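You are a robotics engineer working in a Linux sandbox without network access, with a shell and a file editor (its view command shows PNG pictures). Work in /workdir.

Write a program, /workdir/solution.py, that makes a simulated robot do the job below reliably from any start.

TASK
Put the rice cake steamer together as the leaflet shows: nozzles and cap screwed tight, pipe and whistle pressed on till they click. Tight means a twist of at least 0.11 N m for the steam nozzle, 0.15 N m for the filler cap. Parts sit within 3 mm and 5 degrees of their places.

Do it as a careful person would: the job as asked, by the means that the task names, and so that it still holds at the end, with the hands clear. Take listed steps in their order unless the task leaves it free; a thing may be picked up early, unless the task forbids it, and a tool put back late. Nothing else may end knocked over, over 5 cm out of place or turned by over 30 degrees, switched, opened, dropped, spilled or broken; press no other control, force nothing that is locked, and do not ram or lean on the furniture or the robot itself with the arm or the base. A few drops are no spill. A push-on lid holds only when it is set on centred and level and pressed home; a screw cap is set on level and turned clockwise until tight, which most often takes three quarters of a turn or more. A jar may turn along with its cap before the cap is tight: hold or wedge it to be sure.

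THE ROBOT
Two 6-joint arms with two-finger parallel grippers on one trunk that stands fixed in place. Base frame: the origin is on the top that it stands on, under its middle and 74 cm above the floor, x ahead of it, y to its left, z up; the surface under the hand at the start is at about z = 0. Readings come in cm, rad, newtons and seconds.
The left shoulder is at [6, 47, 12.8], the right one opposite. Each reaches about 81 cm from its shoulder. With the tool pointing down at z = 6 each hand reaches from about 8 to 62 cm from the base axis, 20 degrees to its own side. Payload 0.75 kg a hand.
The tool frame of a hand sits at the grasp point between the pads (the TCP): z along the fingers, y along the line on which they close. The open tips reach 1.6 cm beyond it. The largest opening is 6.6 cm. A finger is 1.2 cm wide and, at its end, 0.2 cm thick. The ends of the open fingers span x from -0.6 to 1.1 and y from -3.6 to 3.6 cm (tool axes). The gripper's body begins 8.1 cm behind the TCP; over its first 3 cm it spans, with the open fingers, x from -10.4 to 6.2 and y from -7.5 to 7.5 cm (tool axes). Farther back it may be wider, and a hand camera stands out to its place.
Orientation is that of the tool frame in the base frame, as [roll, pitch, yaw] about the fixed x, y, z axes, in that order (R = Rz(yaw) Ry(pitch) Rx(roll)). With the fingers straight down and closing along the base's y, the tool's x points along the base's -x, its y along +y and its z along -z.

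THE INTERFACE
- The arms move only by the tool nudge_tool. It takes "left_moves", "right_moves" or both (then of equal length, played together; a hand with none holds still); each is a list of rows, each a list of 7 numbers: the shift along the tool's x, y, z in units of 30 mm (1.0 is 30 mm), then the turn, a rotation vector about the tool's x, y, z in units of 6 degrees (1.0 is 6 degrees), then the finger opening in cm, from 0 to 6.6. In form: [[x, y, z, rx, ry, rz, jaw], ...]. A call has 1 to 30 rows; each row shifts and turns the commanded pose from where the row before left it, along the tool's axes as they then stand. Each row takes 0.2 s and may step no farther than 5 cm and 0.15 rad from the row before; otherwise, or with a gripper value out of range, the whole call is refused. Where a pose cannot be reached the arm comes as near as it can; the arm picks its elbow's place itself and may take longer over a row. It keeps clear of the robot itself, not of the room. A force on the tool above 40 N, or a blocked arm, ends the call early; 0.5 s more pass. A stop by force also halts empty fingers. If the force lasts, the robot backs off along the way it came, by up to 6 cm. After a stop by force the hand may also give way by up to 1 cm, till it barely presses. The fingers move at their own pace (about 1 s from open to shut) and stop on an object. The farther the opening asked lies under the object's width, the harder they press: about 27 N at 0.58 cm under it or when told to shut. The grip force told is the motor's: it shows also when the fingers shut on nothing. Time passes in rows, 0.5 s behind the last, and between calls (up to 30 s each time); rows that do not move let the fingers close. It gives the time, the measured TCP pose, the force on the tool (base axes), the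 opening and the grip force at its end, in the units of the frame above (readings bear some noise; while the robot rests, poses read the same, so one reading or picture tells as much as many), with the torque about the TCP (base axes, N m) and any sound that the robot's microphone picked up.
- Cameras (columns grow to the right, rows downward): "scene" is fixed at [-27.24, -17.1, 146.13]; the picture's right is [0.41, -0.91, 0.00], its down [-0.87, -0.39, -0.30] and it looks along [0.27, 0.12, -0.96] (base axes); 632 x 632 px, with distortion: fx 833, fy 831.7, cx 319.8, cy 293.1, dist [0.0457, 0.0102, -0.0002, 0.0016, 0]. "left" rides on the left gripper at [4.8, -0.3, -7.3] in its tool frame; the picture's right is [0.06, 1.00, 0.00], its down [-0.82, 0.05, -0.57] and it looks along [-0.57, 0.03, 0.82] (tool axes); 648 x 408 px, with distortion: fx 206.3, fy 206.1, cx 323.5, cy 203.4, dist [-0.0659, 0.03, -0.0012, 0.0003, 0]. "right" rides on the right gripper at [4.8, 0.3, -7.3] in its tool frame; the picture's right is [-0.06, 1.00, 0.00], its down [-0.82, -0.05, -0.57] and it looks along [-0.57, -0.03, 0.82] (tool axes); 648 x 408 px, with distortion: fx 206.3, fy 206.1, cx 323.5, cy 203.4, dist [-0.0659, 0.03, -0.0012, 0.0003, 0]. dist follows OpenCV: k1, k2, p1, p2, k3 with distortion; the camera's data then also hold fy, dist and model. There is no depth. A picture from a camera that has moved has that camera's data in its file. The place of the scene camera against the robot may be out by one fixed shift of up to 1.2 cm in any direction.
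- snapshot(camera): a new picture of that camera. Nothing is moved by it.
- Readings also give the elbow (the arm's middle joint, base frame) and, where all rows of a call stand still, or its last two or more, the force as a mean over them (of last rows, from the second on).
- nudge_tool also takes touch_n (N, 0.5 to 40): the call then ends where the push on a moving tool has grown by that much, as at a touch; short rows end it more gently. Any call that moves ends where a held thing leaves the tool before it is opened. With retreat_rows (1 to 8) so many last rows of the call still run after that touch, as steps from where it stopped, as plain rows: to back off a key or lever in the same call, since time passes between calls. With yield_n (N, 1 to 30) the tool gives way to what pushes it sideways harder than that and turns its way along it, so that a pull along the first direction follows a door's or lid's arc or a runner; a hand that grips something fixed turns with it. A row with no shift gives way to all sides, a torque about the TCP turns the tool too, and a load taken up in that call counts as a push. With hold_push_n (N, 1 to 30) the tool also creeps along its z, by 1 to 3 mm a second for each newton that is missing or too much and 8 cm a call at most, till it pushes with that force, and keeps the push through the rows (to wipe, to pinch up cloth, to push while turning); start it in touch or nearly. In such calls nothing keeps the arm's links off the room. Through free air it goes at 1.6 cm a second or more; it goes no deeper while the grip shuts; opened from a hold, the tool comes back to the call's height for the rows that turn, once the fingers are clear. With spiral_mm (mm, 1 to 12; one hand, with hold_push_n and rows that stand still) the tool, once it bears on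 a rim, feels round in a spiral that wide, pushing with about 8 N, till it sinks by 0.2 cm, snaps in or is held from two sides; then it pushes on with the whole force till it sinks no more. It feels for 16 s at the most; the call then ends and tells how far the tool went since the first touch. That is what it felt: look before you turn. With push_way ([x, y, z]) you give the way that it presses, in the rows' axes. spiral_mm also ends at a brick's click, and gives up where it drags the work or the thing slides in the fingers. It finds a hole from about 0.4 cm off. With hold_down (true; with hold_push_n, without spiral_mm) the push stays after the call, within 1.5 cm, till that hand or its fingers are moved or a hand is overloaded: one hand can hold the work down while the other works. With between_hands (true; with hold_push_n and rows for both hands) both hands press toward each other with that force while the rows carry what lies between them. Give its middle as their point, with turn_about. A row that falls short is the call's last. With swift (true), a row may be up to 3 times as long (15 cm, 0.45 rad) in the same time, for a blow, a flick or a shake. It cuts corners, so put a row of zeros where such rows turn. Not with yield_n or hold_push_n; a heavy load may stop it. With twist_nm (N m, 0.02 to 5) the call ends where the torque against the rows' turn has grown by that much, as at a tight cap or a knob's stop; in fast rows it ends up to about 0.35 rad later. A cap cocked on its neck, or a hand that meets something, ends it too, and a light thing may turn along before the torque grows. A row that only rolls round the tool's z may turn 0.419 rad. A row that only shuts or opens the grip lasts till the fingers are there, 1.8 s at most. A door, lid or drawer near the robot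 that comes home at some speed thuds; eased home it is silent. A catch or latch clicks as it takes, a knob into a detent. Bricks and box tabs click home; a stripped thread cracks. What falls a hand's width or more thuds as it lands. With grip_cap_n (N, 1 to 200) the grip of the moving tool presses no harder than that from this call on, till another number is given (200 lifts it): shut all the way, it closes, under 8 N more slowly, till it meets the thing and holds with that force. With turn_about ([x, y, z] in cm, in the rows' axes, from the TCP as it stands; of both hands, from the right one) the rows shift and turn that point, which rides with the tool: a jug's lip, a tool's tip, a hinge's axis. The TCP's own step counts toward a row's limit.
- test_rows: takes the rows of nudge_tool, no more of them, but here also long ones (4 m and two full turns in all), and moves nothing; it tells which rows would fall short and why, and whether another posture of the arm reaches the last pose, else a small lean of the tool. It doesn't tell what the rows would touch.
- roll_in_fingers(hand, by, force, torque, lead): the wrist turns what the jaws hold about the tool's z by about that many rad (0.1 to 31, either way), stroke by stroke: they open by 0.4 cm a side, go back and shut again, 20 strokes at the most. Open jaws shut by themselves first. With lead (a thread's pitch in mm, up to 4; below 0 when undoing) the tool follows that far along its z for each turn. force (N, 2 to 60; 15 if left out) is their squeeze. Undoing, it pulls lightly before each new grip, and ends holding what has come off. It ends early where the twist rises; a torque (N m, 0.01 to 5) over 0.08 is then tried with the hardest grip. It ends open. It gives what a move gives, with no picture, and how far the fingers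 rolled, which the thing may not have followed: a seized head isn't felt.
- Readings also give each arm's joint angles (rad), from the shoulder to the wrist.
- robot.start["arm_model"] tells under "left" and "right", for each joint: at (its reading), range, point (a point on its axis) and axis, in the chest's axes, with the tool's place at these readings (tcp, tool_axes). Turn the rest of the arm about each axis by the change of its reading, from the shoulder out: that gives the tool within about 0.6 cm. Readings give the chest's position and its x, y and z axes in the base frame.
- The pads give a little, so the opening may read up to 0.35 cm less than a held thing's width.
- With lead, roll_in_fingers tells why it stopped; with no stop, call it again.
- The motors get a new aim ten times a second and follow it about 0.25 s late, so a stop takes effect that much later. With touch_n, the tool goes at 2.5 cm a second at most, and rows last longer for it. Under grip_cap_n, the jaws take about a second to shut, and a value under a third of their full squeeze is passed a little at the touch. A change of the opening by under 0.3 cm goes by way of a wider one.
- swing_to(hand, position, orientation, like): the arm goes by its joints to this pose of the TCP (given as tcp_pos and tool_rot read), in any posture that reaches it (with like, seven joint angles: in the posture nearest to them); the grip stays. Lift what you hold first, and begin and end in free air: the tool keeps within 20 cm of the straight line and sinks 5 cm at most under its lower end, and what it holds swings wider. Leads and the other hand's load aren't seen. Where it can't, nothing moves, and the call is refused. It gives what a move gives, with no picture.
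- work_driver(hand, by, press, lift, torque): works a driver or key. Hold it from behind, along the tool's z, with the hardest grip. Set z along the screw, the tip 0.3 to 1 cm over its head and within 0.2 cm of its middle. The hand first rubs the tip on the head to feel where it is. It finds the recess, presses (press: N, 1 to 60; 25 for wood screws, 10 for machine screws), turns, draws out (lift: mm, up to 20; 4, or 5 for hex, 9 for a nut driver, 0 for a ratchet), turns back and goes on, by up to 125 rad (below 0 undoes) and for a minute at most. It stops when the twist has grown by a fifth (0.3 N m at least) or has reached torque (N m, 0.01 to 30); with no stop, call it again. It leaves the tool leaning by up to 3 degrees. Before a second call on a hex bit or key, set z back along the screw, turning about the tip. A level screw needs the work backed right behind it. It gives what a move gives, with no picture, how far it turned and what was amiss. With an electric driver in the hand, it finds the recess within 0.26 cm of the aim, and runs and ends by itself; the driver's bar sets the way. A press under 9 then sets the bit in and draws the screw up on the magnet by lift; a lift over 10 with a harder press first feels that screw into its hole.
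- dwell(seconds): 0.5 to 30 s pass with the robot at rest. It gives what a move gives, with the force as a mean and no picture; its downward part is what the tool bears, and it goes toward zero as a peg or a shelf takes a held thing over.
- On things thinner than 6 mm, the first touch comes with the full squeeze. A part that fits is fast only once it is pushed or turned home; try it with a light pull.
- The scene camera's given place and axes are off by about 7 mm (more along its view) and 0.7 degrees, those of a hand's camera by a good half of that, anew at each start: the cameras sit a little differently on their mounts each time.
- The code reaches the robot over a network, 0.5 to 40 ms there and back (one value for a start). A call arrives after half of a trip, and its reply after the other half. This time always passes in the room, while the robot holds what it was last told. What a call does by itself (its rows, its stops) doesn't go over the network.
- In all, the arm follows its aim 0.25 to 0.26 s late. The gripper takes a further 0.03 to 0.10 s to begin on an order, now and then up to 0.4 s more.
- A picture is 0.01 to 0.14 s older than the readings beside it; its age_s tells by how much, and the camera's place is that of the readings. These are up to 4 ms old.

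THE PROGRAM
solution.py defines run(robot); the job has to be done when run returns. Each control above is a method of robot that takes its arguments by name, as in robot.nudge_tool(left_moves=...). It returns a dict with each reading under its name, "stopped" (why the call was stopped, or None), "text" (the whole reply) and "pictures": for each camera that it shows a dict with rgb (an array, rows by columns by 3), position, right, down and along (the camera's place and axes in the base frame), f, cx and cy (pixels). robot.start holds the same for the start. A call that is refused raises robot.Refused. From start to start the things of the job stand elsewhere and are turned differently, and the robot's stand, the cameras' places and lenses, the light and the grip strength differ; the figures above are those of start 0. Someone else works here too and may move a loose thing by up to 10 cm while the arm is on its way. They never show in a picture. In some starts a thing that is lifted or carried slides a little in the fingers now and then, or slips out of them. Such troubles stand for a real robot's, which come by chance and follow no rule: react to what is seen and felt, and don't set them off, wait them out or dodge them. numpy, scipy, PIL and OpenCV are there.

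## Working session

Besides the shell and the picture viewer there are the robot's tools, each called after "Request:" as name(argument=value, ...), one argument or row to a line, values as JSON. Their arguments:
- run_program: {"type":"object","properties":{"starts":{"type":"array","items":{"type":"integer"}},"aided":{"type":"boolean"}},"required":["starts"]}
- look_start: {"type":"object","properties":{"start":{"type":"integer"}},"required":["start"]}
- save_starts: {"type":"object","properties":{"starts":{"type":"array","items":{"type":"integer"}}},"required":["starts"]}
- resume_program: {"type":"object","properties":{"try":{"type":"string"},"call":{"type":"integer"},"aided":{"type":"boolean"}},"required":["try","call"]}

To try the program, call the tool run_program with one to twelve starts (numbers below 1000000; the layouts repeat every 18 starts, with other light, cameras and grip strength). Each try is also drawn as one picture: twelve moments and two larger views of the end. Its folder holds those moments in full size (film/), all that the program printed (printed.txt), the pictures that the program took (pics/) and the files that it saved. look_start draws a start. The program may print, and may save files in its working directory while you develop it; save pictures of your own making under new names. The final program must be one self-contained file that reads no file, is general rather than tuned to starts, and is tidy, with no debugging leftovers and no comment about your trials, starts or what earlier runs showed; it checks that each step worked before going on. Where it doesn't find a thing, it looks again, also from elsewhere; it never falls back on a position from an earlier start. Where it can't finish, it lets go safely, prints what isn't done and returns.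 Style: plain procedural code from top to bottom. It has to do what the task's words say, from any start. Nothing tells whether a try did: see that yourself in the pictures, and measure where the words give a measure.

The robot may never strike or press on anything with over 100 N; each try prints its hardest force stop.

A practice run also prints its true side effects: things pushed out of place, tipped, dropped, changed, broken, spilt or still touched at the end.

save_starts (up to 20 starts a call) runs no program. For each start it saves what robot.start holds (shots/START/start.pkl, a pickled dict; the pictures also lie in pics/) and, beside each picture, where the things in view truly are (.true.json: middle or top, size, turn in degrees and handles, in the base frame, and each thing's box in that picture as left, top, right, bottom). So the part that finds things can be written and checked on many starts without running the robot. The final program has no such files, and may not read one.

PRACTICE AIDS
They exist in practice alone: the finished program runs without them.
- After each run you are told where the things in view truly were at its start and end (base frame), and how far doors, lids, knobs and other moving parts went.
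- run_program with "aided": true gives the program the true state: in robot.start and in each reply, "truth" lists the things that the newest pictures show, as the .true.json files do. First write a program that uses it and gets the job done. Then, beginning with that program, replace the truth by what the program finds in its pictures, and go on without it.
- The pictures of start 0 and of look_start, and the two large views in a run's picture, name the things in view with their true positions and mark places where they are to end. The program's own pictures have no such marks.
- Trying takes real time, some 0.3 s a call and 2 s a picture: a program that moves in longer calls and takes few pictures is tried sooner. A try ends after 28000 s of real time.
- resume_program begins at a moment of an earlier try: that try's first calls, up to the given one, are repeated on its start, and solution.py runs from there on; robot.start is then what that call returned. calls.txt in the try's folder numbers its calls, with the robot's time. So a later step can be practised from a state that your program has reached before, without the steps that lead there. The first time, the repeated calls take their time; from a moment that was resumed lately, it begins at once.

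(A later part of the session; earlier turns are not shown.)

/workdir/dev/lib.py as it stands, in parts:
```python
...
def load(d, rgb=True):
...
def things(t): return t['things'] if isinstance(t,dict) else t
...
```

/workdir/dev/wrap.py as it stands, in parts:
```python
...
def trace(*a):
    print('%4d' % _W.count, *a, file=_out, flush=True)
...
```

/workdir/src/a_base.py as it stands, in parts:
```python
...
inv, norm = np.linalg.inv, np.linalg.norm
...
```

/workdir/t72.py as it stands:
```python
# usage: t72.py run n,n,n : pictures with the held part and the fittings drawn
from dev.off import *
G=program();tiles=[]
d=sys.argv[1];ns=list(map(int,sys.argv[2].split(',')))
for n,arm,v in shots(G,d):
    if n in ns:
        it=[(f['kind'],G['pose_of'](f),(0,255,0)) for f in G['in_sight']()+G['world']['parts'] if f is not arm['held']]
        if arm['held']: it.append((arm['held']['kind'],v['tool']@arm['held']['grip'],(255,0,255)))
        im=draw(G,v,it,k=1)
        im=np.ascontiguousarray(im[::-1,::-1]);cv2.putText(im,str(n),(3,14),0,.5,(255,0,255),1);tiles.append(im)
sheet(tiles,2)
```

```bash
cd /workdir; awk '$1>=960' runs/038_start73/trace.txt | cut -c1-200; echo; awk '$1>=200 && $1<=470' runs/038_start76/trace.txt | cut -c1-200
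```

```text
 962   sits lid (array([0.03, 0.02]), array([0.72, 0.97, 0.84]))
 962 == mark s15
 963 pick lid [ 4.7 27.   0.8] None left yaw -96 lean 0
 965   seen (array([0.02, 0.01, 0.  ]), array([0., 0., 1.]), array([0.72, 1.  , 0.78]))
 967   seen (array([-0.02,  0.01,  0.  ]), array([0., 0., 1.]), array([0.69, 0.94, 0.74]))
 973   grip [-0.11 -0.03  0.04] [ 0.3 -0.1] q 0.66 w 1.64
 974 DROP lid row 12 of 20
 976   grip [-0.07 -0.11 -0.35] [-1.3  0.5] q 0.24 w 3.15
 976 TROUBLE the lid does not sit in the fingers
 985   boiler ['-0.12-0.04j', '-0.14-0.08j', '-0.00-0.07j', '-0.02+0.06j', '-0.05+0.10j', '0.02-0.01j']
 985 boiler found again [0.05 0.01] [11, 11, 11]
 985   sits mould (array([ 0.01, -0.07]), array([0.56, 0.62, 0.62]))
 985   sits lid (array([0.07, 0.06]), array([0.78, 1.  , 0.7 ]))
 985   sits lid (array([0.01, 0.09]), array([0.68, 1.  , 0.66]))
 985   sits lid (array([ 0.06, -0.01]), array([0.72, 1.  , 0.68]))
 988   sits lid (array([ 0.97, -0.45]), array([0.37, 1.  , 0.65]))
 991   sits lid None
 994   sits lid (array([ 0.92, -0.12]), array([0.47, 1.  , 0.72]))
1000   boiler ['-0.09+0.01j', '-0.05-0.04j', '0.07+0.05j', '0.01+0.10j', '0.06+0.01j', '0.49-0.37j']
1000 boiler found again [-0.08  0.05] [10, 10, 9]
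1000   sits lid (array([0.09, 0.05]), array([0.78, 1.  , 0.69]))
1000   sits lid (array([-0.04,  0.11]), array([0.68, 1.  , 0.65]))
1000   sits lid (array([-0.06,  0.02]), array([0.74, 1.  , 0.69]))
1000   sits lid (array([ 0.29, -0.35]), array([0.45, 0.65, 0.36]))
1000   sits lid None
1003   sits lid (array([ 0.92, -0.54]), array([0.44, 1.  , 0.72]))
1005 END real 2599 cpu 125

 200 pick nozzle [ 27.8 -20.1   0.8] None right yaw 18 lean 25
 203   seen (array([-0.02,  0.  ,  0.  ]), array([0., 0., 1.]), array([0.64, 1.  , 0.9 ]))
 205   seen (array([ 0.09, -0.  ,  0.  ]), array([0., 0., 1.]), array([0.66, 1.  , 0.89]))
 211   grip [ 0.04  0.04 -0.12] [0.3 0.2] q 0.71 w 3.84
 212 DROP nozzle row 9 of 21
 214   grip [ 0.03 -0.02  0.02] [ 0.3 -1.4] q 0.20 w 5.38
 214 TROUBLE the nozzle does not sit in the fingers
 223   boiler ['0.26+0.06j', '0.27+0.10j', '0.30+0.06j', '0.26-0.22j']
 223 boiler found again [-0.27  0.  ] [8, 8, 8]
 227   sits nozzle None
 230   sits nozzle None
 233   sits nozzle None
 236   sits nozzle None
 239   sits nozzle None
 242   sits nozzle None
 258 stock: missing {'nozzle': 1}
 258   suspect nozzle [ 21.69 -12.92   2.7 ] None 0.47 of 26
 276   suspect nozzle [ 21.69 -12.92   2.71] None 0.47 of 26
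 316   suspect nozzle [ 21.7  -12.82   2.57] None 0.48 of 26
 334   suspect nozzle [ 21.7  -12.84   2.61] None 0.48 of 26
 377   suspect nozzle [ 21.7  -12.82   2.57] None 0.48 of 26
 396 found nozzle [ 21.72 -12.86   2.64] None 0.50
 396 == mark s2
 397   yaw 120 room 0.3
 397 pick nozzle [ 21.7 -12.9   1.3] None right yaw 120 lean 25
 399   seen (array([-0.08, -0.  ,  0.  ]), array([0., 0., 1.]), array([0.52, 1.  , 0.98]))
 403   seen (array([-0.01,  0.01,  0.  ]), array([0., 0., 1.]), array([0.45, 1.  , 0.96]))
 407   grip [-0.04 -0.04 -0.06] [-0.5  0.3] q 0.37 w 3.87
 410   grip [-0.18 -0.1  -0.43] [ 0.6 -0.3] q 0.25 w 3.83
 410 TROUBLE the nozzle does not sit in the fingers
 412 == mark s2
 415   grip [ 0.06 -0.02  0.06] [ 0.2 -0.3] q 0.26 w 3.83
 415 TROUBLE the nozzle does not sit in the fingers
 417 == mark s2
 420   grip [ 0.07 -0.07  0.04] [ 0.1 -0.3] q 0.24 w 3.83
 420 TROUBLE the nozzle does not sit in the fingers
 422 == mark s2
 425   grip [-0.33 -0.13 -0.43] [6.  0.1] q 0.24 w 3.83
 425 TROUBLE the nozzle does not sit in the fingers
 427 == mark s2
 430   grip [ 0.07 -0.02  0.08] [-0.1 -0.6] q 0.25 w 3.83
 430 TROUBLE the nozzle does not sit in the fingers
 432 == mark s2
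 435   grip [ 0.09 -0.02  0.02] [ 0.  -0.3] q 0.24 w 3.83
 435 TROUBLE the nozzle does not sit in the fingers
 437 == mark s2
 440   grip [-0.01 -0.01  0.05] [ 0.3 -0.3] q 0.25 w 3.83
 440 TROUBLE the nozzle does not sit in the fingers
 442 == mark s2
 445   grip [ 0.05 -0.01  0.04] [ 0.4 -0.3] q 0.25 w 3.83
 445 TROUBLE the nozzle does not sit in the fingers
 447 == mark s2
 450   grip [ 0.07 -0.01  0.03] [ 0.4 -0. ] q 0.25 w 3.83
 450 TROUBLE the nozzle does not sit in the fingers
 450 GAVE UP the nozzle could not be put on
 455   grip [-0.21 -0.   -0.35] [-0.1  0.2] q 0.20 w 3.83
 457 == mark s2
 458   yaw 120 room 0.1
 458 pick nozzle [ 21.6 -12.9   1.3] None right yaw 120 lean 15
 460   seen None
 460 TROUBLE the nozzle is not where it was
 468   boiler ['-0.03+0.03j', '0.02+0.03j', '0.07+0.06j', '0.02+0.13j']
 468 boiler found again [-0.04 -0.06] [7, 7, 7]
```

```bash
cd /workdir; python3 t72.py 038_start76 399,403,407,410; cp v/a.png v/b.png; python3 t72.py 038_start73 976,988,994,1003; cp v/a.png v/c.png;  python3 t72.py 038_start69 94,98; cat dev/off.py
```

```text
from dev.lib import *
import glob as _g
def program():
    G={}
    exec(compile(''.join(open(f).read() for f in sorted(_g.glob('/workdir/src/*.py'))),'prog','exec'),G)
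    return G
def views_of(G,d):
    log,sh=load(d)
    class R: start=log[0]['r']
    G['arms'].clear();G['set_up'](R);V={'left':[],'right':[]}
    for s in sh[3:]:
        if s['cam']=='scene': continue
        a=G['arms'][s['cam']];G['note'](s['r']);v=dict(s['pic'])
        v.update(q=G['inverse'](a,G['camera_pose'](v)@np.linalg.inv(a['mount']),a['q']),width=a['width'],note=s['note'],i=s['i'],truth=s['truth']);V[s['cam']].append(v)
    return log,V
def draw(G,v,items,im=None,k=2):
    if im is None: im=cv2.resize(v['rgb'][:,:,::-1],None,fx=k,fy=k,interpolation=cv2.INTER_CUBIC)
    for kind,T,col in items:
        if np.ndim(T)==1: T=G['frame'](T)
        for p in G['contour'](v,kind,T)[1]: cv2.circle(im,tuple(np.clip((p+.5)*k,-999,9999).astype(int).tolist()),1 if k>3 else 0,col,-1)
    return im
def shots(G,d):
    "yields (n, arm, view) with the program's state restored as it was at each snapshot"
    import pickle
    log,sh=load(d)
    for s in sh:
        e=log[s['i']]
        if e['call']!='snapshot' or s['cam']=='scene': continue
        a,w=pickle.loads(e['state']);G['arms'].clear();G['arms'].update(a);G['world'].clear();G['world'].update(w)
        arm=a[s['cam']];v=dict(s['pic'])
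        arm.setdefault('lens',dict({k:v[k] for k in('f','fy','cx','cy','dist')},size=v['rgb'].shape[:2]))
        v.update(q=G['inverse'](arm,G['camera_pose'](v)@np.linalg.inv(arm['mount']),arm['q']),width=arm['width'],truth=s['truth'],file=s.get('file'))
        yield e['n'],arm,G['develop'](arm,v)
def shot(G,d,n):
    for k,arm,v in shots(G,d):
        if k==n: return arm,v
def tile(G,v,kind,pose,size=380,label=''):
    if np.ndim(pose)==1: pose=G['frame'](pose)
    uv=G['contour'](v,kind,pose)[1];c=(uv.min(0)+uv.max(0))/2;h=max(np.ptp(uv,axis=0).max()*.62,10);k=size/(2*h)
    M=np.array([[-k,0,size/2+k*c[0]],[0,-k,size/2+k*c[1]]])
    im=cv2.warpAffine(np.ascontiguousarray(v['rgb'][:,:,::-1]),M,(size,size),flags=cv2.INTER_CUBIC)
    im=(255*(im/255)**.75).astype(np.uint8)
    for p in uv@M[:,:2].T+M[:,2]: cv2.circle(im,(int(p[0]),int(p[1])),1,(0,255,0),-1)
    cv2.putText(im,label,(3,14),0,.5,(255,0,255),1);return im
def sheet(tiles,cols,f='v/a.png'):
    tiles=tiles+[0*tiles[0]]*(-len(tiles)%cols)
    cv2.imwrite(f,np.vstack([np.hstack(tiles[i:i+cols]) for i in range(0,len(tiles),cols)]))
```

View /workdir/v/b.png

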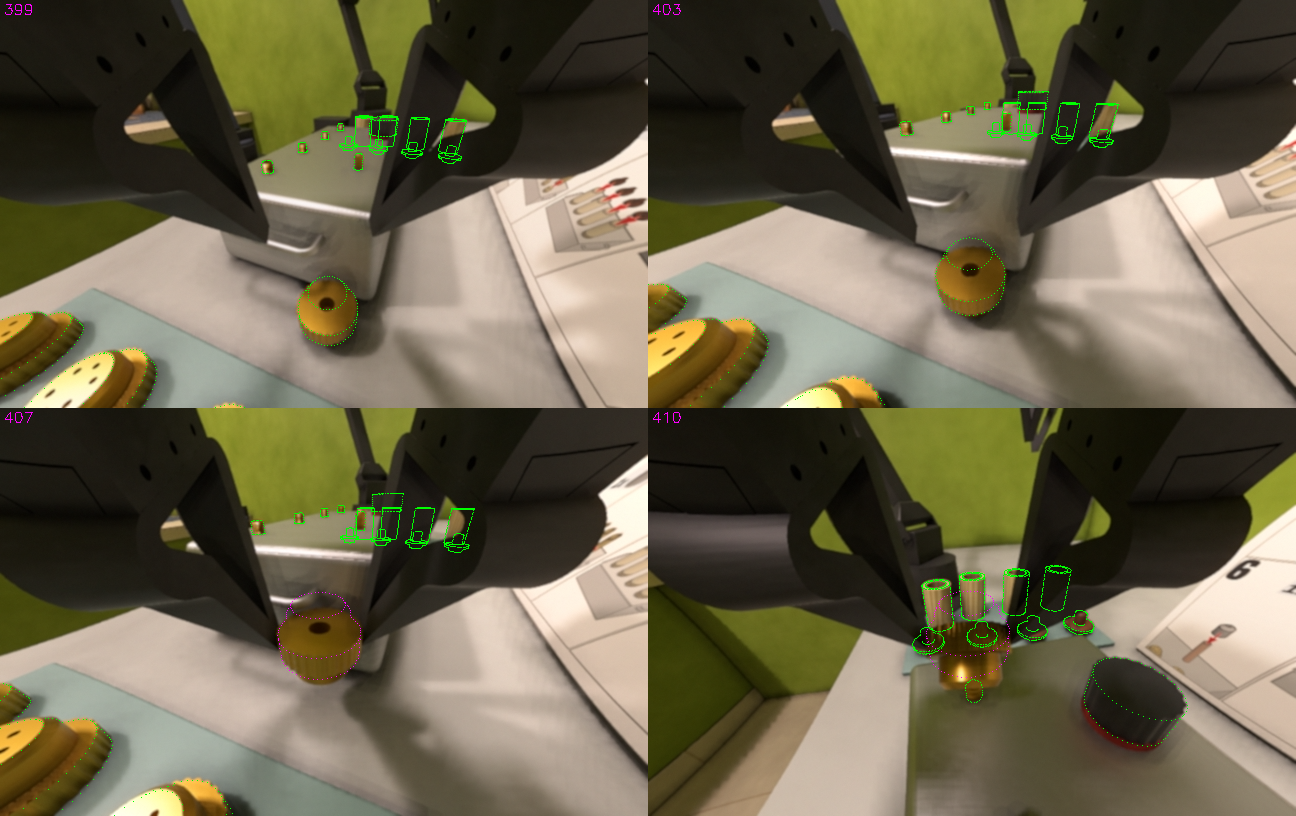

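View /workdir/v/c.png

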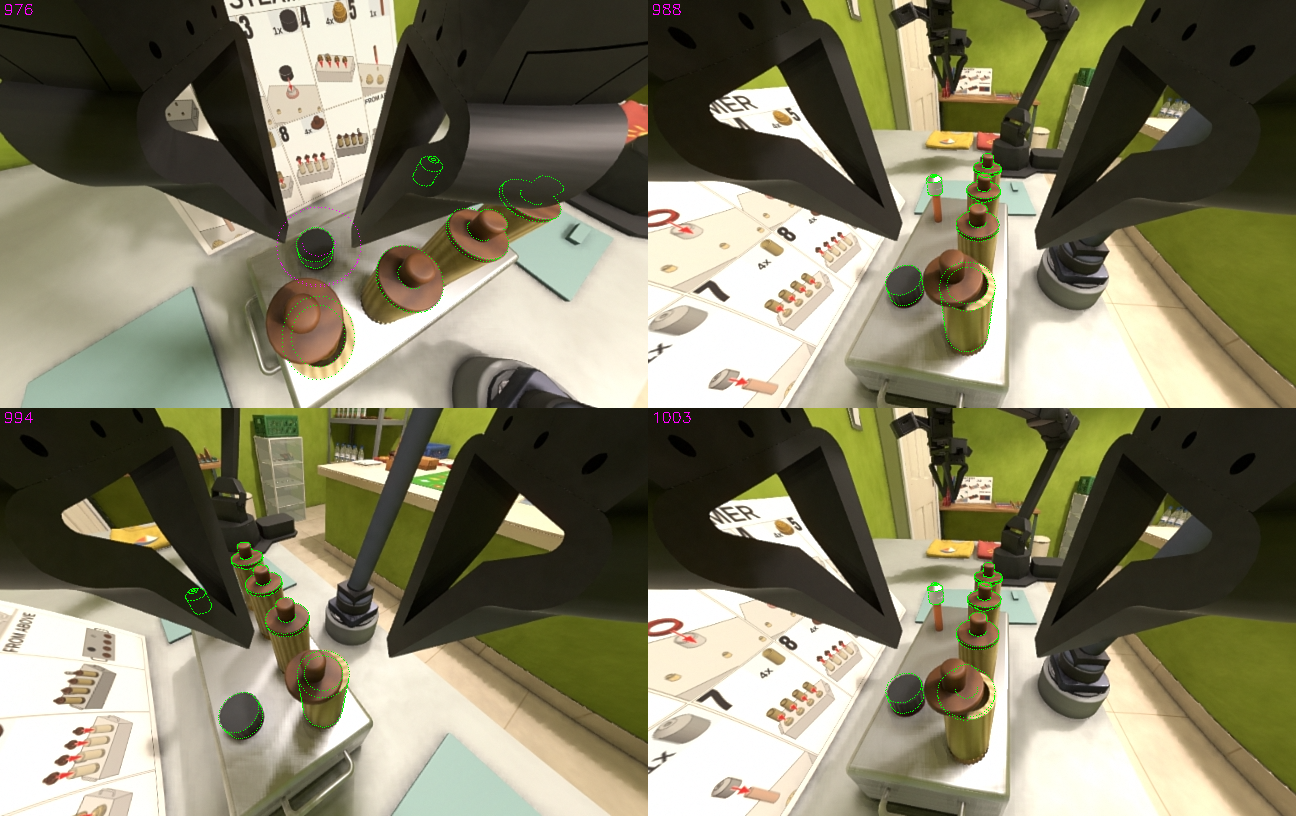

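View /workdir/v/a.png

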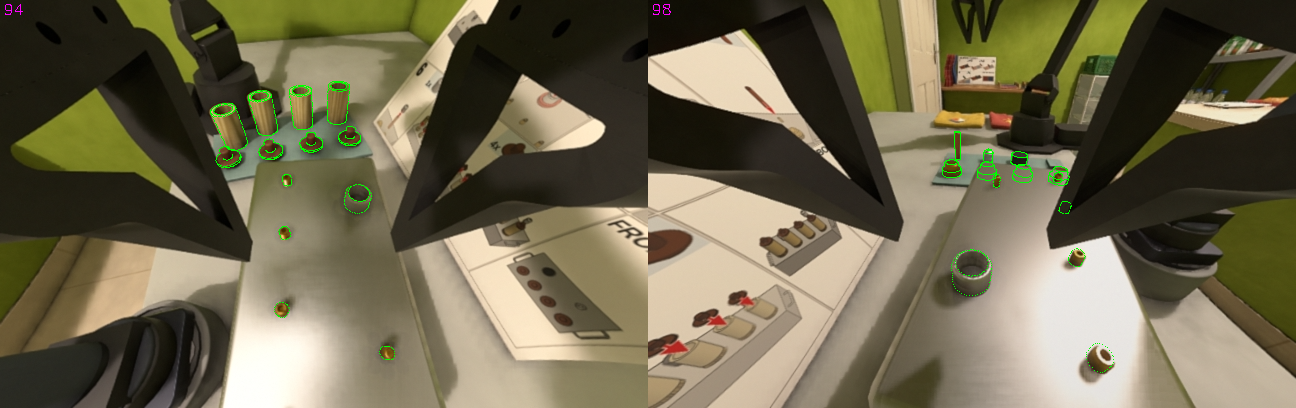

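```bash
cd /workdir; cat t50.py; python3 t50.py 038_start74 600 700 whistle | head; awk '$1>=590 && $1<=830' runs/038_start74/trace.txt | grep -v "boiler\|sits" | cut -c1-170; echo ---66; awk '$1>=60 && $1<=135' runs/038_start66/trace.txt | cut -c1-170; echo ---71; grep -n -B3 -A6 "nip FAILED" runs/038_start71/trace.txt | cut -c1-170
```

```text
from dev.lib import *
d=sys.argv[1];n0,n1=map(int,sys.argv[2:4]);name=sys.argv[4]
log,_=load(d,False)
for e in log:
    if n0<=e['n']<=n1 and e['call']=='snapshot':
        print(e['n'],[{k:v for k,v in t.items() if k not in('box','size','name')} for t in things(e['r'].get('truth',[])) if name in t['name']][:int(sys.argv[5]) if len(sys.argv)>5 else 9])
601 [{'centre': [21.6, -4.6, 11.7], 'yaw': 120.0, 'tilt': 0, 'foot_top_z': [8.4, 14.9]}]
604 [{'centre': [21.6, -4.6, 11.7], 'yaw': 120.0, 'tilt': 0, 'foot_top_z': [8.4, 14.9]}]
610 [{'centre': [21.6, -4.6, 11.7], 'yaw': 120.0, 'tilt': 0, 'foot_top_z': [8.4, 14.9]}]
613 [{'centre': [21.6, -4.6, 11.7], 'yaw': 120.0, 'tilt': 0, 'foot_top_z': [8.4, 14.9]}]
616 [{'centre': [21.6, -4.6, 11.7], 'yaw': 120.0, 'tilt': 0, 'foot_top_z': [8.4, 14.9]}]
619 [{'centre': [21.6, -4.6, 11.7], 'yaw': 120.0, 'tilt': 0, 'foot_top_z': [8.4, 14.9]}]
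622 [{'centre': [21.6, -4.6, 11.7], 'yaw': 120.0, 'tilt': 0, 'foot_top_z': [8.4, 14.9]}]
625 [{'centre': [21.6, -4.6, 11.7], 'yaw': 120.0, 'tilt': 0, 'foot_top_z': [8.4, 14.9]}]
628 [{'centre': [21.6, -4.6, 11.7], 'yaw': 120.0, 'tilt': 0, 'foot_top_z': [8.4, 14.9]}]
631 [{'centre': [21.6, -4.6, 11.7], 'yaw': 120.0, 'tilt': 0, 'foot_top_z': [8.4, 14.9]}]
 590   push 4 [ 0.02 -0.02  0.01] snap
 592 == mark s7
 593 pick whistle [ 18.7 -28.7   0.8] None right yaw 54 lean 0
 595   seen (array([-0.11, -0.09,  0.  ]), array([0., 0., 1.]), array([0.57, 1.  , 0.95]))
 597   seen (array([-0.04,  0.  ,  0.  ]), array([0., 0., 1.]), array([0.53, 1.  , 0.91]))
 601   grip [-0.02 -0.02  0.  ] [-0.4 -0. ] q 0.56 w 2.08
 602 DROP whistle row 8 of 16
 604   grip [-0.02  0.06 -0.02] [-0.2  0.3] q 0.19 w 3.59
 604 TROUBLE the whistle does not sit in the fingers
 646 stock: missing {'whistle': 1}
 646   suspect whistle [  9.26 -37.83   1.7 ] [-0.   -0.94  0.34] 0.55 of 25
 653   suspect whistle [  9.02 -37.77   1.83] [-0.01 -0.94  0.33] 0.48 of 25
 682   suspect whistle [26.2  -7.43  2.77] [-0.99 -0.04  0.12] 0.39 of 25
 682   suspect whistle [ 14.62 -51.15   0.72] [-0.68  0.64 -0.35] 0.39 of 25
 707   suspect whistle [26.34  6.68  0.71] [1.   0.   0.02] 0.48 of 25
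 722   suspect whistle [ 2.34 38.4   0.36] [0.69 0.72 0.06] 0.47 of 25
 722 == mark s7
 722 TROUBLE no whistle was found within reach
 764 stock: missing {'whistle': 1}
 764   suspect whistle [  9.56 -37.78   1.89] [ 0.   -0.94  0.34] 0.57 of 25
 771   suspect whistle [  9.26 -38.1    0.94] [ 0.01 -0.94  0.35] 0.53 of 25
 771 found whistle [  9.09 -37.53   2.54] [ 0.   -0.94  0.35] 0.61
 771 == mark s7
 827 TROUBLE no whistle was found within reach
---66
  67 pick ring [  6.  -33.9   1.6] None right yaw 96 lean -15
  69   seen (array([-0.01, -0.09,  0.  ]), array([0., 0., 1.]), array([0.84, 1.  , 1.  ]))
  71   seen (array([-0.  , -0.01,  0.  ]), array([0., 0., 1.]), array([0.82, 1.  , 0.77]))
  76   grip [0.07 0.03 0.08] [0.3 0.3] q 0.66 w 3.69
  79   grip [-0.02 -0.    0.02] [0.5 0.2] q 0.68 w 3.69
  79   boiler ['0.09+0.06j', '*-0.01-0.00j']
  84   grip [-0.01 -0.    0.01] [0.4 0.1] q 0.67 w 3.69
  85   dip [-0.02  0.03  2.11] [ 0.02 -0.06  1.38] entry 1.74 
  86   push 1 [ 0.07 -0.1   0.95] 
  87   grip [-0.02  0.    0.16] [-0.6  0. ] q 0.56 w 3.69
  87   lowered [ 0.09 -0.11  0.8 ] to 0.29 tilt 0.01 
  87 TROUBLE the ring did not go home
  89 == mark s0
  92   grip [-0.02 -0.01  0.06] [-0.5 -0.1] q 0.54 w 3.69
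  92   boiler ['0.05+0.00j', '0.04+0.02j', '0.02+0.06j', '*0.01-0.02j']
  96   grip [0.01 0.   0.  ] [-0.3  0. ] q 0.55 w 3.69
  97   dip [-0.02  0.02  2.18] [-0.03 -0.13  1.18] entry 1.74 
  98   push 1 [ 0.   -0.05  0.84] 
  99   grip [ 0.1 -0.  -0. ] [-12.5  -0.2] q 0.46 w 3.67
  99   lowered [ 0.09 -0.07  0.86] to 0.05 tilt 0.21 
  99 TROUBLE the ring did not go home
 101 == mark s0
 104   grip [ 0.   -0.01  0.05] [-1.5 -0.2] q 0.45 w 3.67
 104   boiler ['*0.01+0.02j', '-0.01+0.00j']
 111   grip [ 0.    0.   -0.01] [-0.6  0. ] q 0.44 w 3.67
 112   dip [-0.04 -0.03  2.34] [ 0.03 -0.1   1.05] entry 1.74 
 113   push 1 [ 0.01 -0.07 -0.14] 
 114   grip [ 0.01 -0.   -0.2 ] [-6.  -0.1] q 0.51 w 3.67
 114   lowered [ 0.   -0.07  0.07] to -0.13 tilt 0.10 
 117   sits ringed neck (array([-0.05, -0.02]), array([0.69, 1.  , 0.69]))
 117 == mark s1
---71
116- 422   stroke 701 [ 0.   -0.03  0.25] q 0.67 0.03 
117- 428   STOPPED stopped in row 11 (right hand): the torque grew by the amount asked; the commanded pose is
118- 430   stroke 876 [ 0.01 -0.03  0.18] q 0.64 0.02 
119: 460   nip FAILED 24 0.04 [ 0.05 -0.04 -0.02]
120- 467   STOPPED stopped in row 11 (right hand): the torque grew by the amount asked; the commanded pose is
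121- 469   stroke 1050 [-0.02 -0.03  0.07] q 0.67 -0.18 
122- 478   nip 5 0.42 
123- 480 == mark s5
124- 481 pick nozzle [  3.5 -22.7   0.8] None right yaw 90 lean 0
125- 483   seen (array([0.01, 0.01, 0.  ]), array([0., 0., 1.]), array([0.6 , 1.  , 0.96]))
--
163- 614   stroke 706 [0.01 0.01 0.25] q 0.66 -0.03 
164- 619   STOPPED stopped in row 11 (right hand): the torque grew by the amount asked; the commanded pose is
165- 621   stroke 884 [ 0.03 -0.    0.16] q 0.68 0.0 
166: 649   nip FAILED 24 0.04 [-0.04  0.01 -0.02]
167- 654   STOPPED stopped in row 30 (right hand): the torque grew by the amount asked; the commanded pose is
168- 656   stroke 1016 [-0.04  0.02  0.03] q 0.65 -0.19 
169- 667   nip 7 0.34 
170- 669 == mark s6
171- 670 pick pipe [ 26.4 -28.3   0.8] None right yaw 48 lean 0
172- 672   seen (array([-0.01, -0.03,  0.  ]), array([0., 0., 1.]), array([0.68, 1.  , 0.62]))
```

```bash
cd /workdir; cat > t80.py <<'EOF'
# statistics of the 'sits' check
import glob,re,numpy as np,collections
S=collections.defaultdict(list)
for f in sorted(glob.glob('runs/03[5-8]*/trace.txt')):
    for l in open(f):
        m=re.match(r'\s*(\d+)\s+sits (.+?) \(array\(\[(.*?)\]\), array\(\[(.*?)\]\)',l)
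        if m:
            o=np.array(m.group(3).split(','),float);q=np.array(m.group(4).split(','),float)
            S[m.group(2)].append((np.linalg.norm(o),*q,f.split('/')[1],m.group(1)))
for k,v in S.items():
    a=np.array([x[:4] for x in v]);ok=(a[:,1]>.42)&(a[:,3]>.4)
    print(k,len(a),'pass',ok.sum(),'off pct',np.percentile(a[ok,0],[50,90,97,100]).round(2),'q pct',np.percentile(a[ok,1],[0,3,10,50]).round(2))
    print('   ',[(round(x[0],2),x[1],x[4][2:],x[5]) for x,o in zip(v,ok) if o and x[0]>.3][:14])
EOF
python3 t80.py
```

```text
ringed neck 39 pass 39 off pct [0.05 0.14 0.47 0.76] q pct [0.44 0.5  0.54 0.63]
    [(np.float64(0.38), np.float64(0.52), '7_start62', '94'), (np.float64(0.48), np.float64(0.61), '7_start64', '96'), (np.float64(0.76), np.float64(0.67), '8_start71', '75')]
cap 44 pass 37 off pct [0.04 0.08 0.09 0.24] q pct [0.52 0.52 0.54 0.59]
    []
nozzle 153 pass 150 off pct [0.04 0.08 0.12 0.4 ] q pct [0.53 0.57 0.6  0.67]
    [(np.float64(0.4), np.float64(0.68), '8_start66', '318')]
mould 376 pass 364 off pct [0.07 0.11 0.14 0.44] q pct [0.43 0.62 0.66 0.74]
    [(np.float64(0.44), np.float64(0.46), '6_start46', '1159')]
lid 412 pass 346 off pct [0.08 0.13 0.19 1.07] q pct [0.44 0.53 0.58 0.66]
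    [(np.float64(0.93), np.float64(0.47), '8_start73', '994'), (np.float64(1.07), np.float64(0.44), '8_start73', '1003')]Traceback (most recent call last):
  File "/workdir/t80.py", line 12, in <module>
    print(k,len(a),'pass',ok.sum(),'off pct',np.percentile(a[ok,0],[50,90,97,100]).round(2),'q pct',np.percentile(a[ok,1],[0,3,10,50]).round(2))
                                             ~~~~~~~~~~~~~^^^^^^^^^^^^^^^^^^^^^^^^
    return _quantile_unchecked(
        a, q, axis, out, overwrite_input, method, keepdims, weights)
    return _ureduce(a,
                    func=_quantile_ureduce_func,
    ...<5 lines>...
                    overwrite_input=overwrite_input,
                    method=method)
    r = func(a, **kwargs)
    result = _quantile(arr,
                       quantiles=q,
    ...<2 lines>...
                       out=out,
                       weights=wgt)
    slices_having_nans = np.isnan(arr[-1, ...])
                                  ~~~^^^^^^^^^
IndexError: index -1 is out of bounds for axis 0 with size 0
```

```bash
cd /workdir; python3 - <<'EOF'
from dev.lib import *
log,_=load('038_start74',False)
seen=set()
for e in log:
    if e['n']>600:
        for t in things(e['r'].get('truth',[])):
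            if t['name']=='whistle':
                k=str(t.get('centre'))
                if k not in seen: seen.add(k);print(e['n'],{k:v for k,v in t.items() if k not in('name',)})
EOF
ls runs/038_start74/film | tail -4; python3 t72.py 038_start74 604,625,631,650
```

```text
08_1497s.png
09_1960s.png
10_2461s.png
11_2894s.png
```

View /workdir/runs/038_start74/film.png

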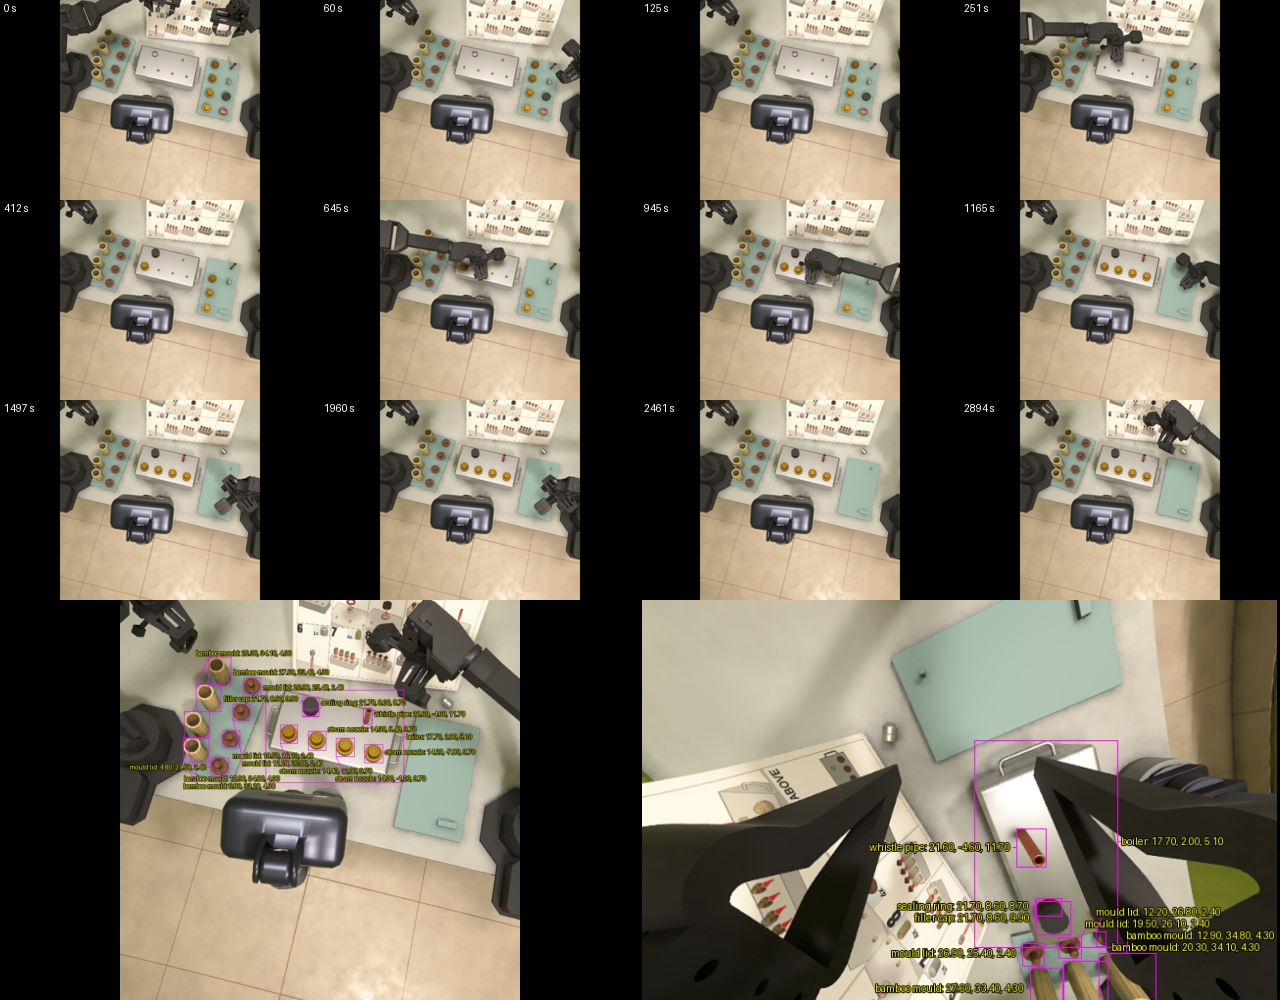

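```bash
cd /workdir; ls runs | cut -c1-3 | uniq -c | tail -16; for f in runs/0{2[6-9],3[0-8]}*/trace.txt; do grep -H "left the tool" $f | cut -c1-90; done; echo; for f in runs/0{2[6-9],3[0-8]}*/trace.txt; do grep -H -B3 "TROUBLE the .* does not sit in" $f | tr '\n' ' ' | sed 's/ -- /\n/g' | grep -v DROP | grep -o "runs/[^:]*: *[0-9]* TROUBLE the [a-z]* does not sit" ; done | awk '{print $1,$2,$5}' | head -40
```

```text
      1 022
      2 023
      6 024
      1 025
      1 026
      1 027
     12 028
      1 030
      5 031
     12 032
     12 033
      8 034
      4 035
     12 036
     12 037
     12 038
runs/028_start10/trace.txt: 347   STOPPED stopped in row 8 (right hand): the held thing le
runs/028_start4/trace.txt: 350   STOPPED stopped in row 10 (left hand): the held thing lef
runs/033_start24/trace.txt: 685   STOPPED stopped in row 8 (left hand): the held thing lef
runs/033_start28/trace.txt: 362   STOPPED stopped in row 11 (right hand): the held thing l
runs/036_start42/trace.txt: 483   STOPPED stopped in row 6 (right hand): the held thing le
runs/036_start45/trace.txt: 191   STOPPED stopped in row 6 (right hand): the held thing le
runs/037_start56/trace.txt: 715   STOPPED stopped in row 11 (left hand): the held thing le
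runs/038_start69/trace.txt: 399   STOPPED stopped in row 6 (right hand): the held thing le
runs/038_start70/trace.txt: 862   STOPPED stopped in row 8 (left hand): the held thing lef
runs/038_start72/trace.txt: 564   STOPPED stopped in row 7 (right hand): the held thing le

runs/036_start52/trace.txt-1167 grip -0.
runs/036_start52/trace.txt-1179 == runs/036_start52/trace.txt-1182
runs/036_start52/trace.txt-1184 == runs/036_start52/trace.txt-1187
runs/036_start52/trace.txt-1189 == runs/036_start52/trace.txt-1192
runs/036_start52/trace.txt-1194 == runs/036_start52/trace.txt-1197
runs/036_start52/trace.txt-1199 == runs/036_start52/trace.txt-1202
runs/036_start52/trace.txt-1204 == runs/036_start52/trace.txt-1207
runs/036_start52/trace.txt-1209 == runs/036_start52/trace.txt-1212
runs/038_start76/trace.txt- 403 0.01,
runs/038_start76/trace.txt- 412 s2
runs/038_start76/trace.txt- 417 s2
runs/038_start76/trace.txt- 422 s2
runs/038_start76/trace.txt- 427 s2
runs/038_start76/trace.txt- 432 s2
runs/038_start76/trace.txt- 437 s2
runs/038_start76/trace.txt- 442 s2
runs/038_start76/trace.txt- 447 s2
```

```bash
cd /workdir; awk '$1>=385 && $1<=450' runs/038_start69/trace.txt | grep -v "boiler\|sits"| cut -c1-170; echo;  awk '$1>=550 && $1<=620' runs/038_start72/trace.txt | grep -v "boiler\|sits"| cut -c1-170; echo;  awk '$1>=745 && $1<=910' runs/038_start70/trace.txt | grep -v "boiler\|sits"| cut -c1-170; echo;  awk '$1>=720 && $1<=900' runs/038_start65/trace.txt | grep -v "boiler\|sits"| cut -c1-170
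```

```text
 385   nip 9 0.34 
 387 == mark s4
 388 pick nozzle [ 12.5 -20.7   0.8] None right yaw 78 lean 0
 391   seen (array([-0.02,  0.02,  0.  ]), array([0., 0., 1.]), array([0.67, 1.  , 0.96]))
 393   seen (array([-0.  , -0.01,  0.  ]), array([0., 0., 1.]), array([0.63, 1.  , 0.97]))
 399   STOPPED stopped in row 6 (right hand): the held thing left the tool; the commanded pose is now the
 400 TROUBLE the right hand was stopped on its way
 436 stock: missing {'nozzle': 1}
 436   suspect nozzle [ 12.45 -20.88   2.1 ] None 0.68 of 1
 436 found nozzle [ 12.45 -20.88   2.1 ] None 0.68
 436 == mark s4
 437 pick nozzle [ 12.5 -20.9   0.8] None right yaw 84 lean 0
 439   seen (array([-0.03,  0.01,  0.  ]), array([0., 0., 1.]), array([0.67, 1.  , 0.96]))
 441   seen (array([-0.01,  0.  ,  0.  ]), array([0., 0., 1.]), array([0.63, 1.  , 0.97]))
 448   grip [-0.02  0.21 -0.03] [-0.4  0.9] q 0.63 w 3.92

 553 stock: missing {'nozzle': 1}
 553   suspect nozzle [ 12.73 -29.17   2.1 ] None 0.77 of 1
 553 found nozzle [ 12.73 -29.17   2.1 ] None 0.77
 553 == mark s5
 554 pick nozzle [ 12.7 -29.2   0.8] None right yaw 72 lean 0
 556   seen (array([-0.06, -0.02,  0.  ]), array([0., 0., 1.]), array([0.68, 1.  , 0.99]))
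 558   seen (array([0.03, 0.  , 0.  ]), array([0., 0., 1.]), array([0.69, 1.  , 0.98]))
 562   grip [-0.   -0.01  0.  ] [0.1 0.1] q 0.70 w 3.80
 564   STOPPED stopped in row 7 (right hand): the held thing left the tool; the commanded pose is now the
 565 TROUBLE the right hand was stopped on its way
 607 stock: missing {'nozzle': 1}
 607   suspect nozzle [ 13.13 -27.16   2.1 ] None 0.75 of 1
 607 found nozzle [ 13.13 -27.16   2.1 ] None 0.75
 607 == mark s5
 608 pick nozzle [ 13.1 -27.2   0.8] None right yaw 72 lean 0
 610   seen (array([-0.08, -0.05,  0.  ]), array([0., 0., 1.]), array([0.71, 1.  , 0.99]))
 612   seen (array([ 0.01, -0.  ,  0.  ]), array([0., 0., 1.]), array([0.69, 1.  , 0.99]))
 616   grip [0.02 0.08 0.02] [ 0.1 -0. ] q 0.64 w 3.81
 619   grip [-0.    0.    0.01] [-0.1 -0.1] q 0.62 w 3.81

 745   seen (array([0.  , 0.02, 0.  ]), array([0., 0., 1.]), array([0.71, 1.  , 0.75]))
 749   grip [-0.1   0.01  0.02] [0.2 0.2] q 0.63 w 3.98
 750 DROP mould row 7 of 19
 752   grip [-0.11  0.01  0.03] [ 1.  -0.3] q 0.20 w 5.49
 752 TROUBLE the mould does not sit in the fingers
 756   travel [17.  4. 22.] room 0.9 0
 788 stock: missing {'mould': 1}
 788   suspect mould [ 7.11 17.41  1.93] [ 0.94  0.34 -0.01] 0.59 of 15
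 806 found mould [ 7.14 17.5   2.08] [ 0.94  0.34 -0.  ] 0.62
 806 == mark s10
 807   yaw -168 room 0.6
 807 pick mould [10.4 18.7  2.1] [-0.94 -0.34  0.  ] right yaw -168 lean 45
 808   travel [-0.1 14.   7.8] room -3.0 3
 808 TROUBLE the right hand has no free way
 832 stock: missing {'mould': 1}
 832   suspect mould [ 7.14 17.44  1.97] [ 0.94  0.34 -0.01] 0.58 of 15
 850 found mould [ 7.13 17.51  2.08] [ 0.94  0.34 -0.  ] 0.62
 850 == mark s10
 851   yaw -144 room 0.4
 851 pick mould [10.4 18.7  2.1] [-0.94 -0.34  0.  ] left yaw -144 lean 45
 853   seen (array([ 0.04, -0.05, -0.02]), array([-0.94, -0.34,  0.  ]), array([0.67, 1.  , 0.7 ]))
 856   seen (array([-0.04,  0.03,  0.01]), array([-0.94, -0.34,  0.  ]), array([0.67, 1.  , 0.75]))
 860   grip [-0.15  0.03 -0.05] [0.  0.1] q 0.66 w 3.92
 861   travel [17.6  5.8 20.2] room 0.6 3
 862   STOPPED stopped in row 8 (left hand): the held thing left the tool; the commanded pose is now the 
 863 TROUBLE the left hand was stopped on its way
 867   travel [17.  4. 22.] room -0.8 1
 867 TROUBLE the left hand has no free way
 870   travel [17.  4. 22.] room -0.7 1
 902 stock: missing {'mould': 1}
 902   suspect mould [ 7.34 38.99  4.27] [0.1  0.94 0.32] 0.39 of 17
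 902   suspect mould [35.83 21.87  4.94] [ 0.71 -0.07  0.7 ] 0.36 of 17

 722   grip [ 0.05 -0.09  0.03] [0.2 0. ] q 0.73 w 3.92
 723 DROP mould row 12 of 20
 725   grip [-0.06  0.02  0.06] [-0.1 -0.4] q 0.28 w 5.44
 725 TROUBLE the mould does not sit in the fingers
 729   travel [17.  4. 22.] room 0.3 0
 769 stock: missing {'mould': 1}
 769   suspect mould [17.37  2.7  10.5 ] [-0.41  0.91 -0.  ] 0.71 of 2
 787 found mould [17.37  2.63 10.42] [-0.41  0.91 -0.  ] 0.69
 787 == mark s9
 788   yaw -102 room -0.1
 788 pick mould [15.9  5.8 10.4] [ 0.41 -0.91  0.  ] right yaw -102 lean 35
 791   seen (array([-0.02,  0.04,  0.05]), array([ 0.41, -0.91,  0.  ]), array([0.71, 1.  , 0.77]))
 798   STOPPED stopped in row 4 (right hand): the force on the tool passed its limit at 40 N (the reading
 799 TROUBLE the right hand was stopped on its way
 824 stock: missing {'mould': 1}
 824   suspect mould [17.71  2.75 10.43] [ 0.43 -0.9   0.01] 0.69 of 2
 842 found mould [17.73  2.73 10.38] [-0.42  0.91 -0.  ] 0.65
 842 == mark s9
 843   yaw -60 room -0.1
 843 pick mould [16.2  5.9 10.4] [ 0.42 -0.91  0.  ] right yaw -60 lean 45
 846   seen (array([-0.04,  0.05,  0.01]), array([ 0.43, -0.9 ,  0.01]), array([0.76, 0.98, 0.69]))
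 853   seen (array([0.24, 0.62, 0.03]), array([ 0.43, -0.9 , -0.  ]), array([0.33, 1.  , 0.71]))
 853 TROUBLE the mould is not where it was
 878 stock: missing {'mould': 1}
 878   suspect mould [17.67  3.38 10.42] [-0.54  0.84 -0.  ] 0.69 of 2
 896 found mould [17.68  3.36 10.36] [-0.54  0.84 -0.  ] 0.67
 896 == mark s9
 897   yaw -90 room -0.1
 897 pick mould [15.8  6.3 10.4] [ 0.54 -0.84  0.  ] right yaw -90 lean 35
 900   seen (array([-0.03,  0.02,  0.02]), array([ 0.54, -0.84,  0.  ]), array([0.69, 1.  , 0.82]))
```

```bash
cd /workdir; grep -H " pick .*\] \[" runs/03[4-8]*/trace.txt | sed 's/runs.//; s/.trace.txt//' | cut -c1-130 | grep -v "mould\|pipe"; echo; grep -H "DROP nozzle\|DROP cap" -A60 runs/03[68]*/trace.txt | grep "found nozzle\|found cap" | sed 's/runs.//; s/.trace.txt//' | cut -c1-120; cat dev/x_drops.py | head -50; ls dev runs/038_start76/*.pkl
```

```text
036_start42: 851 pick lid [ 1.6 21.5  0.5] [-0.07 -0.44  0.89] left yaw -102 lean 35
036_start44:1000 pick lid [14.3  0.3 10.7] [ 0.79  0.04 -0.61] right yaw -174 lean -55
036_start47:1338 pick lid [ 6.9 22.8  0.5] [-0.03 -0.5   0.87] left yaw -66 lean 35
036_start51: 150 pick cap [ 16.1 -16.    0.6] [0.01 0.29 0.96] right yaw 84 lean 25
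036_start51:1016 pick lid [16.  21.4  2.4] [-0.46  0.64 -0.61] left yaw -66 lean -85
036_start51:1271 pick lid [17.5 20.   2.4] [-0.45  0.64 -0.62] left yaw 108 lean 85
036_start51:1477 pick lid [17.5 20.   2.4] [-0.45  0.65 -0.62] left yaw 108 lean 85
038_start67: 254 pick nozzle [ 25.9 -17.2   0.6] [0.02 0.31 0.95] right yaw 78 lean 25
038_start71: 555 pick nozzle [13.9 -9.2  9.1] [-0.11 -0.35  0.93] right yaw 78 lean 0
038_start72: 440 pick nozzle [16.1 -5.5  8.9] [ 0.09 -0.28  0.95] right yaw 90 lean 0
038_start72: 998 pick lid [12.5 27.3  3.2] [ 0.72 -0.29 -0.63] left yaw -24 lean 85

036_start42- 565 found nozzle [ 12.92 -14.08   9.72] None 0.77
036_start45- 451 found nozzle [ 10.22 -15.38   1.3 ] None 0.62
036_start46- 327 found nozzle [15.73 -3.01  9.72] None 0.70
036_start48- 208 found cap [ 18.84 -29.8    1.79] None 0.64
036_start51- 149 found cap [ 16.13 -15.73   1.51] [0.01 0.29 0.96] 0.59
038_start67- 253 found nozzle [ 25.92 -16.84   1.85] [0.02 0.31 0.95] 0.68
038_start68- 135 found cap [16.7  -6.57  9.41] None 0.78
038_start71- 554 found nozzle [13.77 -9.68 10.3 ] [-0.11 -0.35  0.93] 0.67
038_start72- 439 found nozzle [16.2  -5.87 10.19] [ 0.09 -0.28  0.95] 0.66
038_start72- 553 found nozzle [ 12.73 -29.17   2.1 ] None 0.77
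038_start73- 337 found nozzle [16.08 -5.51  9.72] None 0.62
038_start73- 461 found nozzle [ 10.28 -28.6    2.1 ] None 0.71
038_start76- 396 found nozzle [ 21.72 -12.86   2.64] None 0.50
_rng = np.random.default_rng()
_drop = {}
_call0 = call
def call(control, **arguments):
    "dev only: opens the jaws part of the way through a carry"
    if control == "nudge_tool" and _drop.get("rows") is not None:
        for key in ("left_moves", "right_moves"):
            if key in arguments:
                arm, rows = arms[key[:-6]], arguments[key]
                k = _drop["rows"] = min(_drop["rows"], max(len(rows) - 4, 0))
                arm["jaw"] = min(6.6, arm["width"] + 1.5)
                arguments[key] = [r[:6] + [float(arm["jaw"])] if i >= k else r for i, r in enumerate(rows)]
                trace("DROP", arm["held"]["kind"], "row", k, "of", len(rows))
                _drop["rows"] = None
    return _call0(control, **arguments)
def experiment(robot):
    set_up(robot)
    for arm in arms.values():
        aim_afresh(arm); park(arm)
    for hand in ("left", "right"):
        survey(arms[hand])
    mark("a")
    for kind, place, level in [JOB[k] for k in (2, 0, 1, 3, 6, 7, 8, 12, 9, 13)]:
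        seat = np.r_[place, DECK + level]
        try:
            fetch(kind, seat)
            arm = arms[world["busy"]]
            _drop["rows"] = int(_rng.integers(1, 14))
            carry(arm, seat)
        except Trouble as t:
            pass
        _drop["rows"] = None
        arm = arms[world["busy"]]
        if arm["held"]:
            forget(arm["held"]); arm["held"] = None
        try:
            set_jaw(arm, 6)
            move(arm, raised(tool_now(arm), 3))
        except Trouble as t:
            pass
    mark("b")
    for hand in ("left", "right"):
        try:
            list(tour(arms[hand], MAT_VIEWS + WIDER_VIEWS + [(40, 48, 22, 0, 0), (12, 58, 24, 60, 0)]))
        except Trouble as t:
            trace("tour", t)
    park(arms["right"])
    call("snapshot", camera="scene")
    mark("c")
runs/038_start76/log.pkl
runs/038_start76/state_s0.pkl
runs/038_start76/state_s1.pkl
runs/038_start76/state_s10.pkl
runs/038_start76/state_s11.pkl
runs/038_start76/state_s12.pkl
runs/038_start76/state_s2.pkl
runs/038_start76/state_s3.pkl
runs/038_start76/state_s4.pkl
runs/038_start76/state_s5.pkl
runs/038_start76/state_s6.pkl
runs/038_start76/state_s7.pkl
runs/038_start76/state_s8.pkl
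runs/038_start76/state_s9.pkl

dev:
base.py
drop.py
e1.py
e2.py
e3.py
e4.py
e5.py
ed.py
kin.py
lib.py
logwrap.py
off.py
vis.py
wrap.py
x.py
x1.py
x2.py
x20.py
x21.py
x3.py
x4.py
x_drops.py
x_job_drops.py
```

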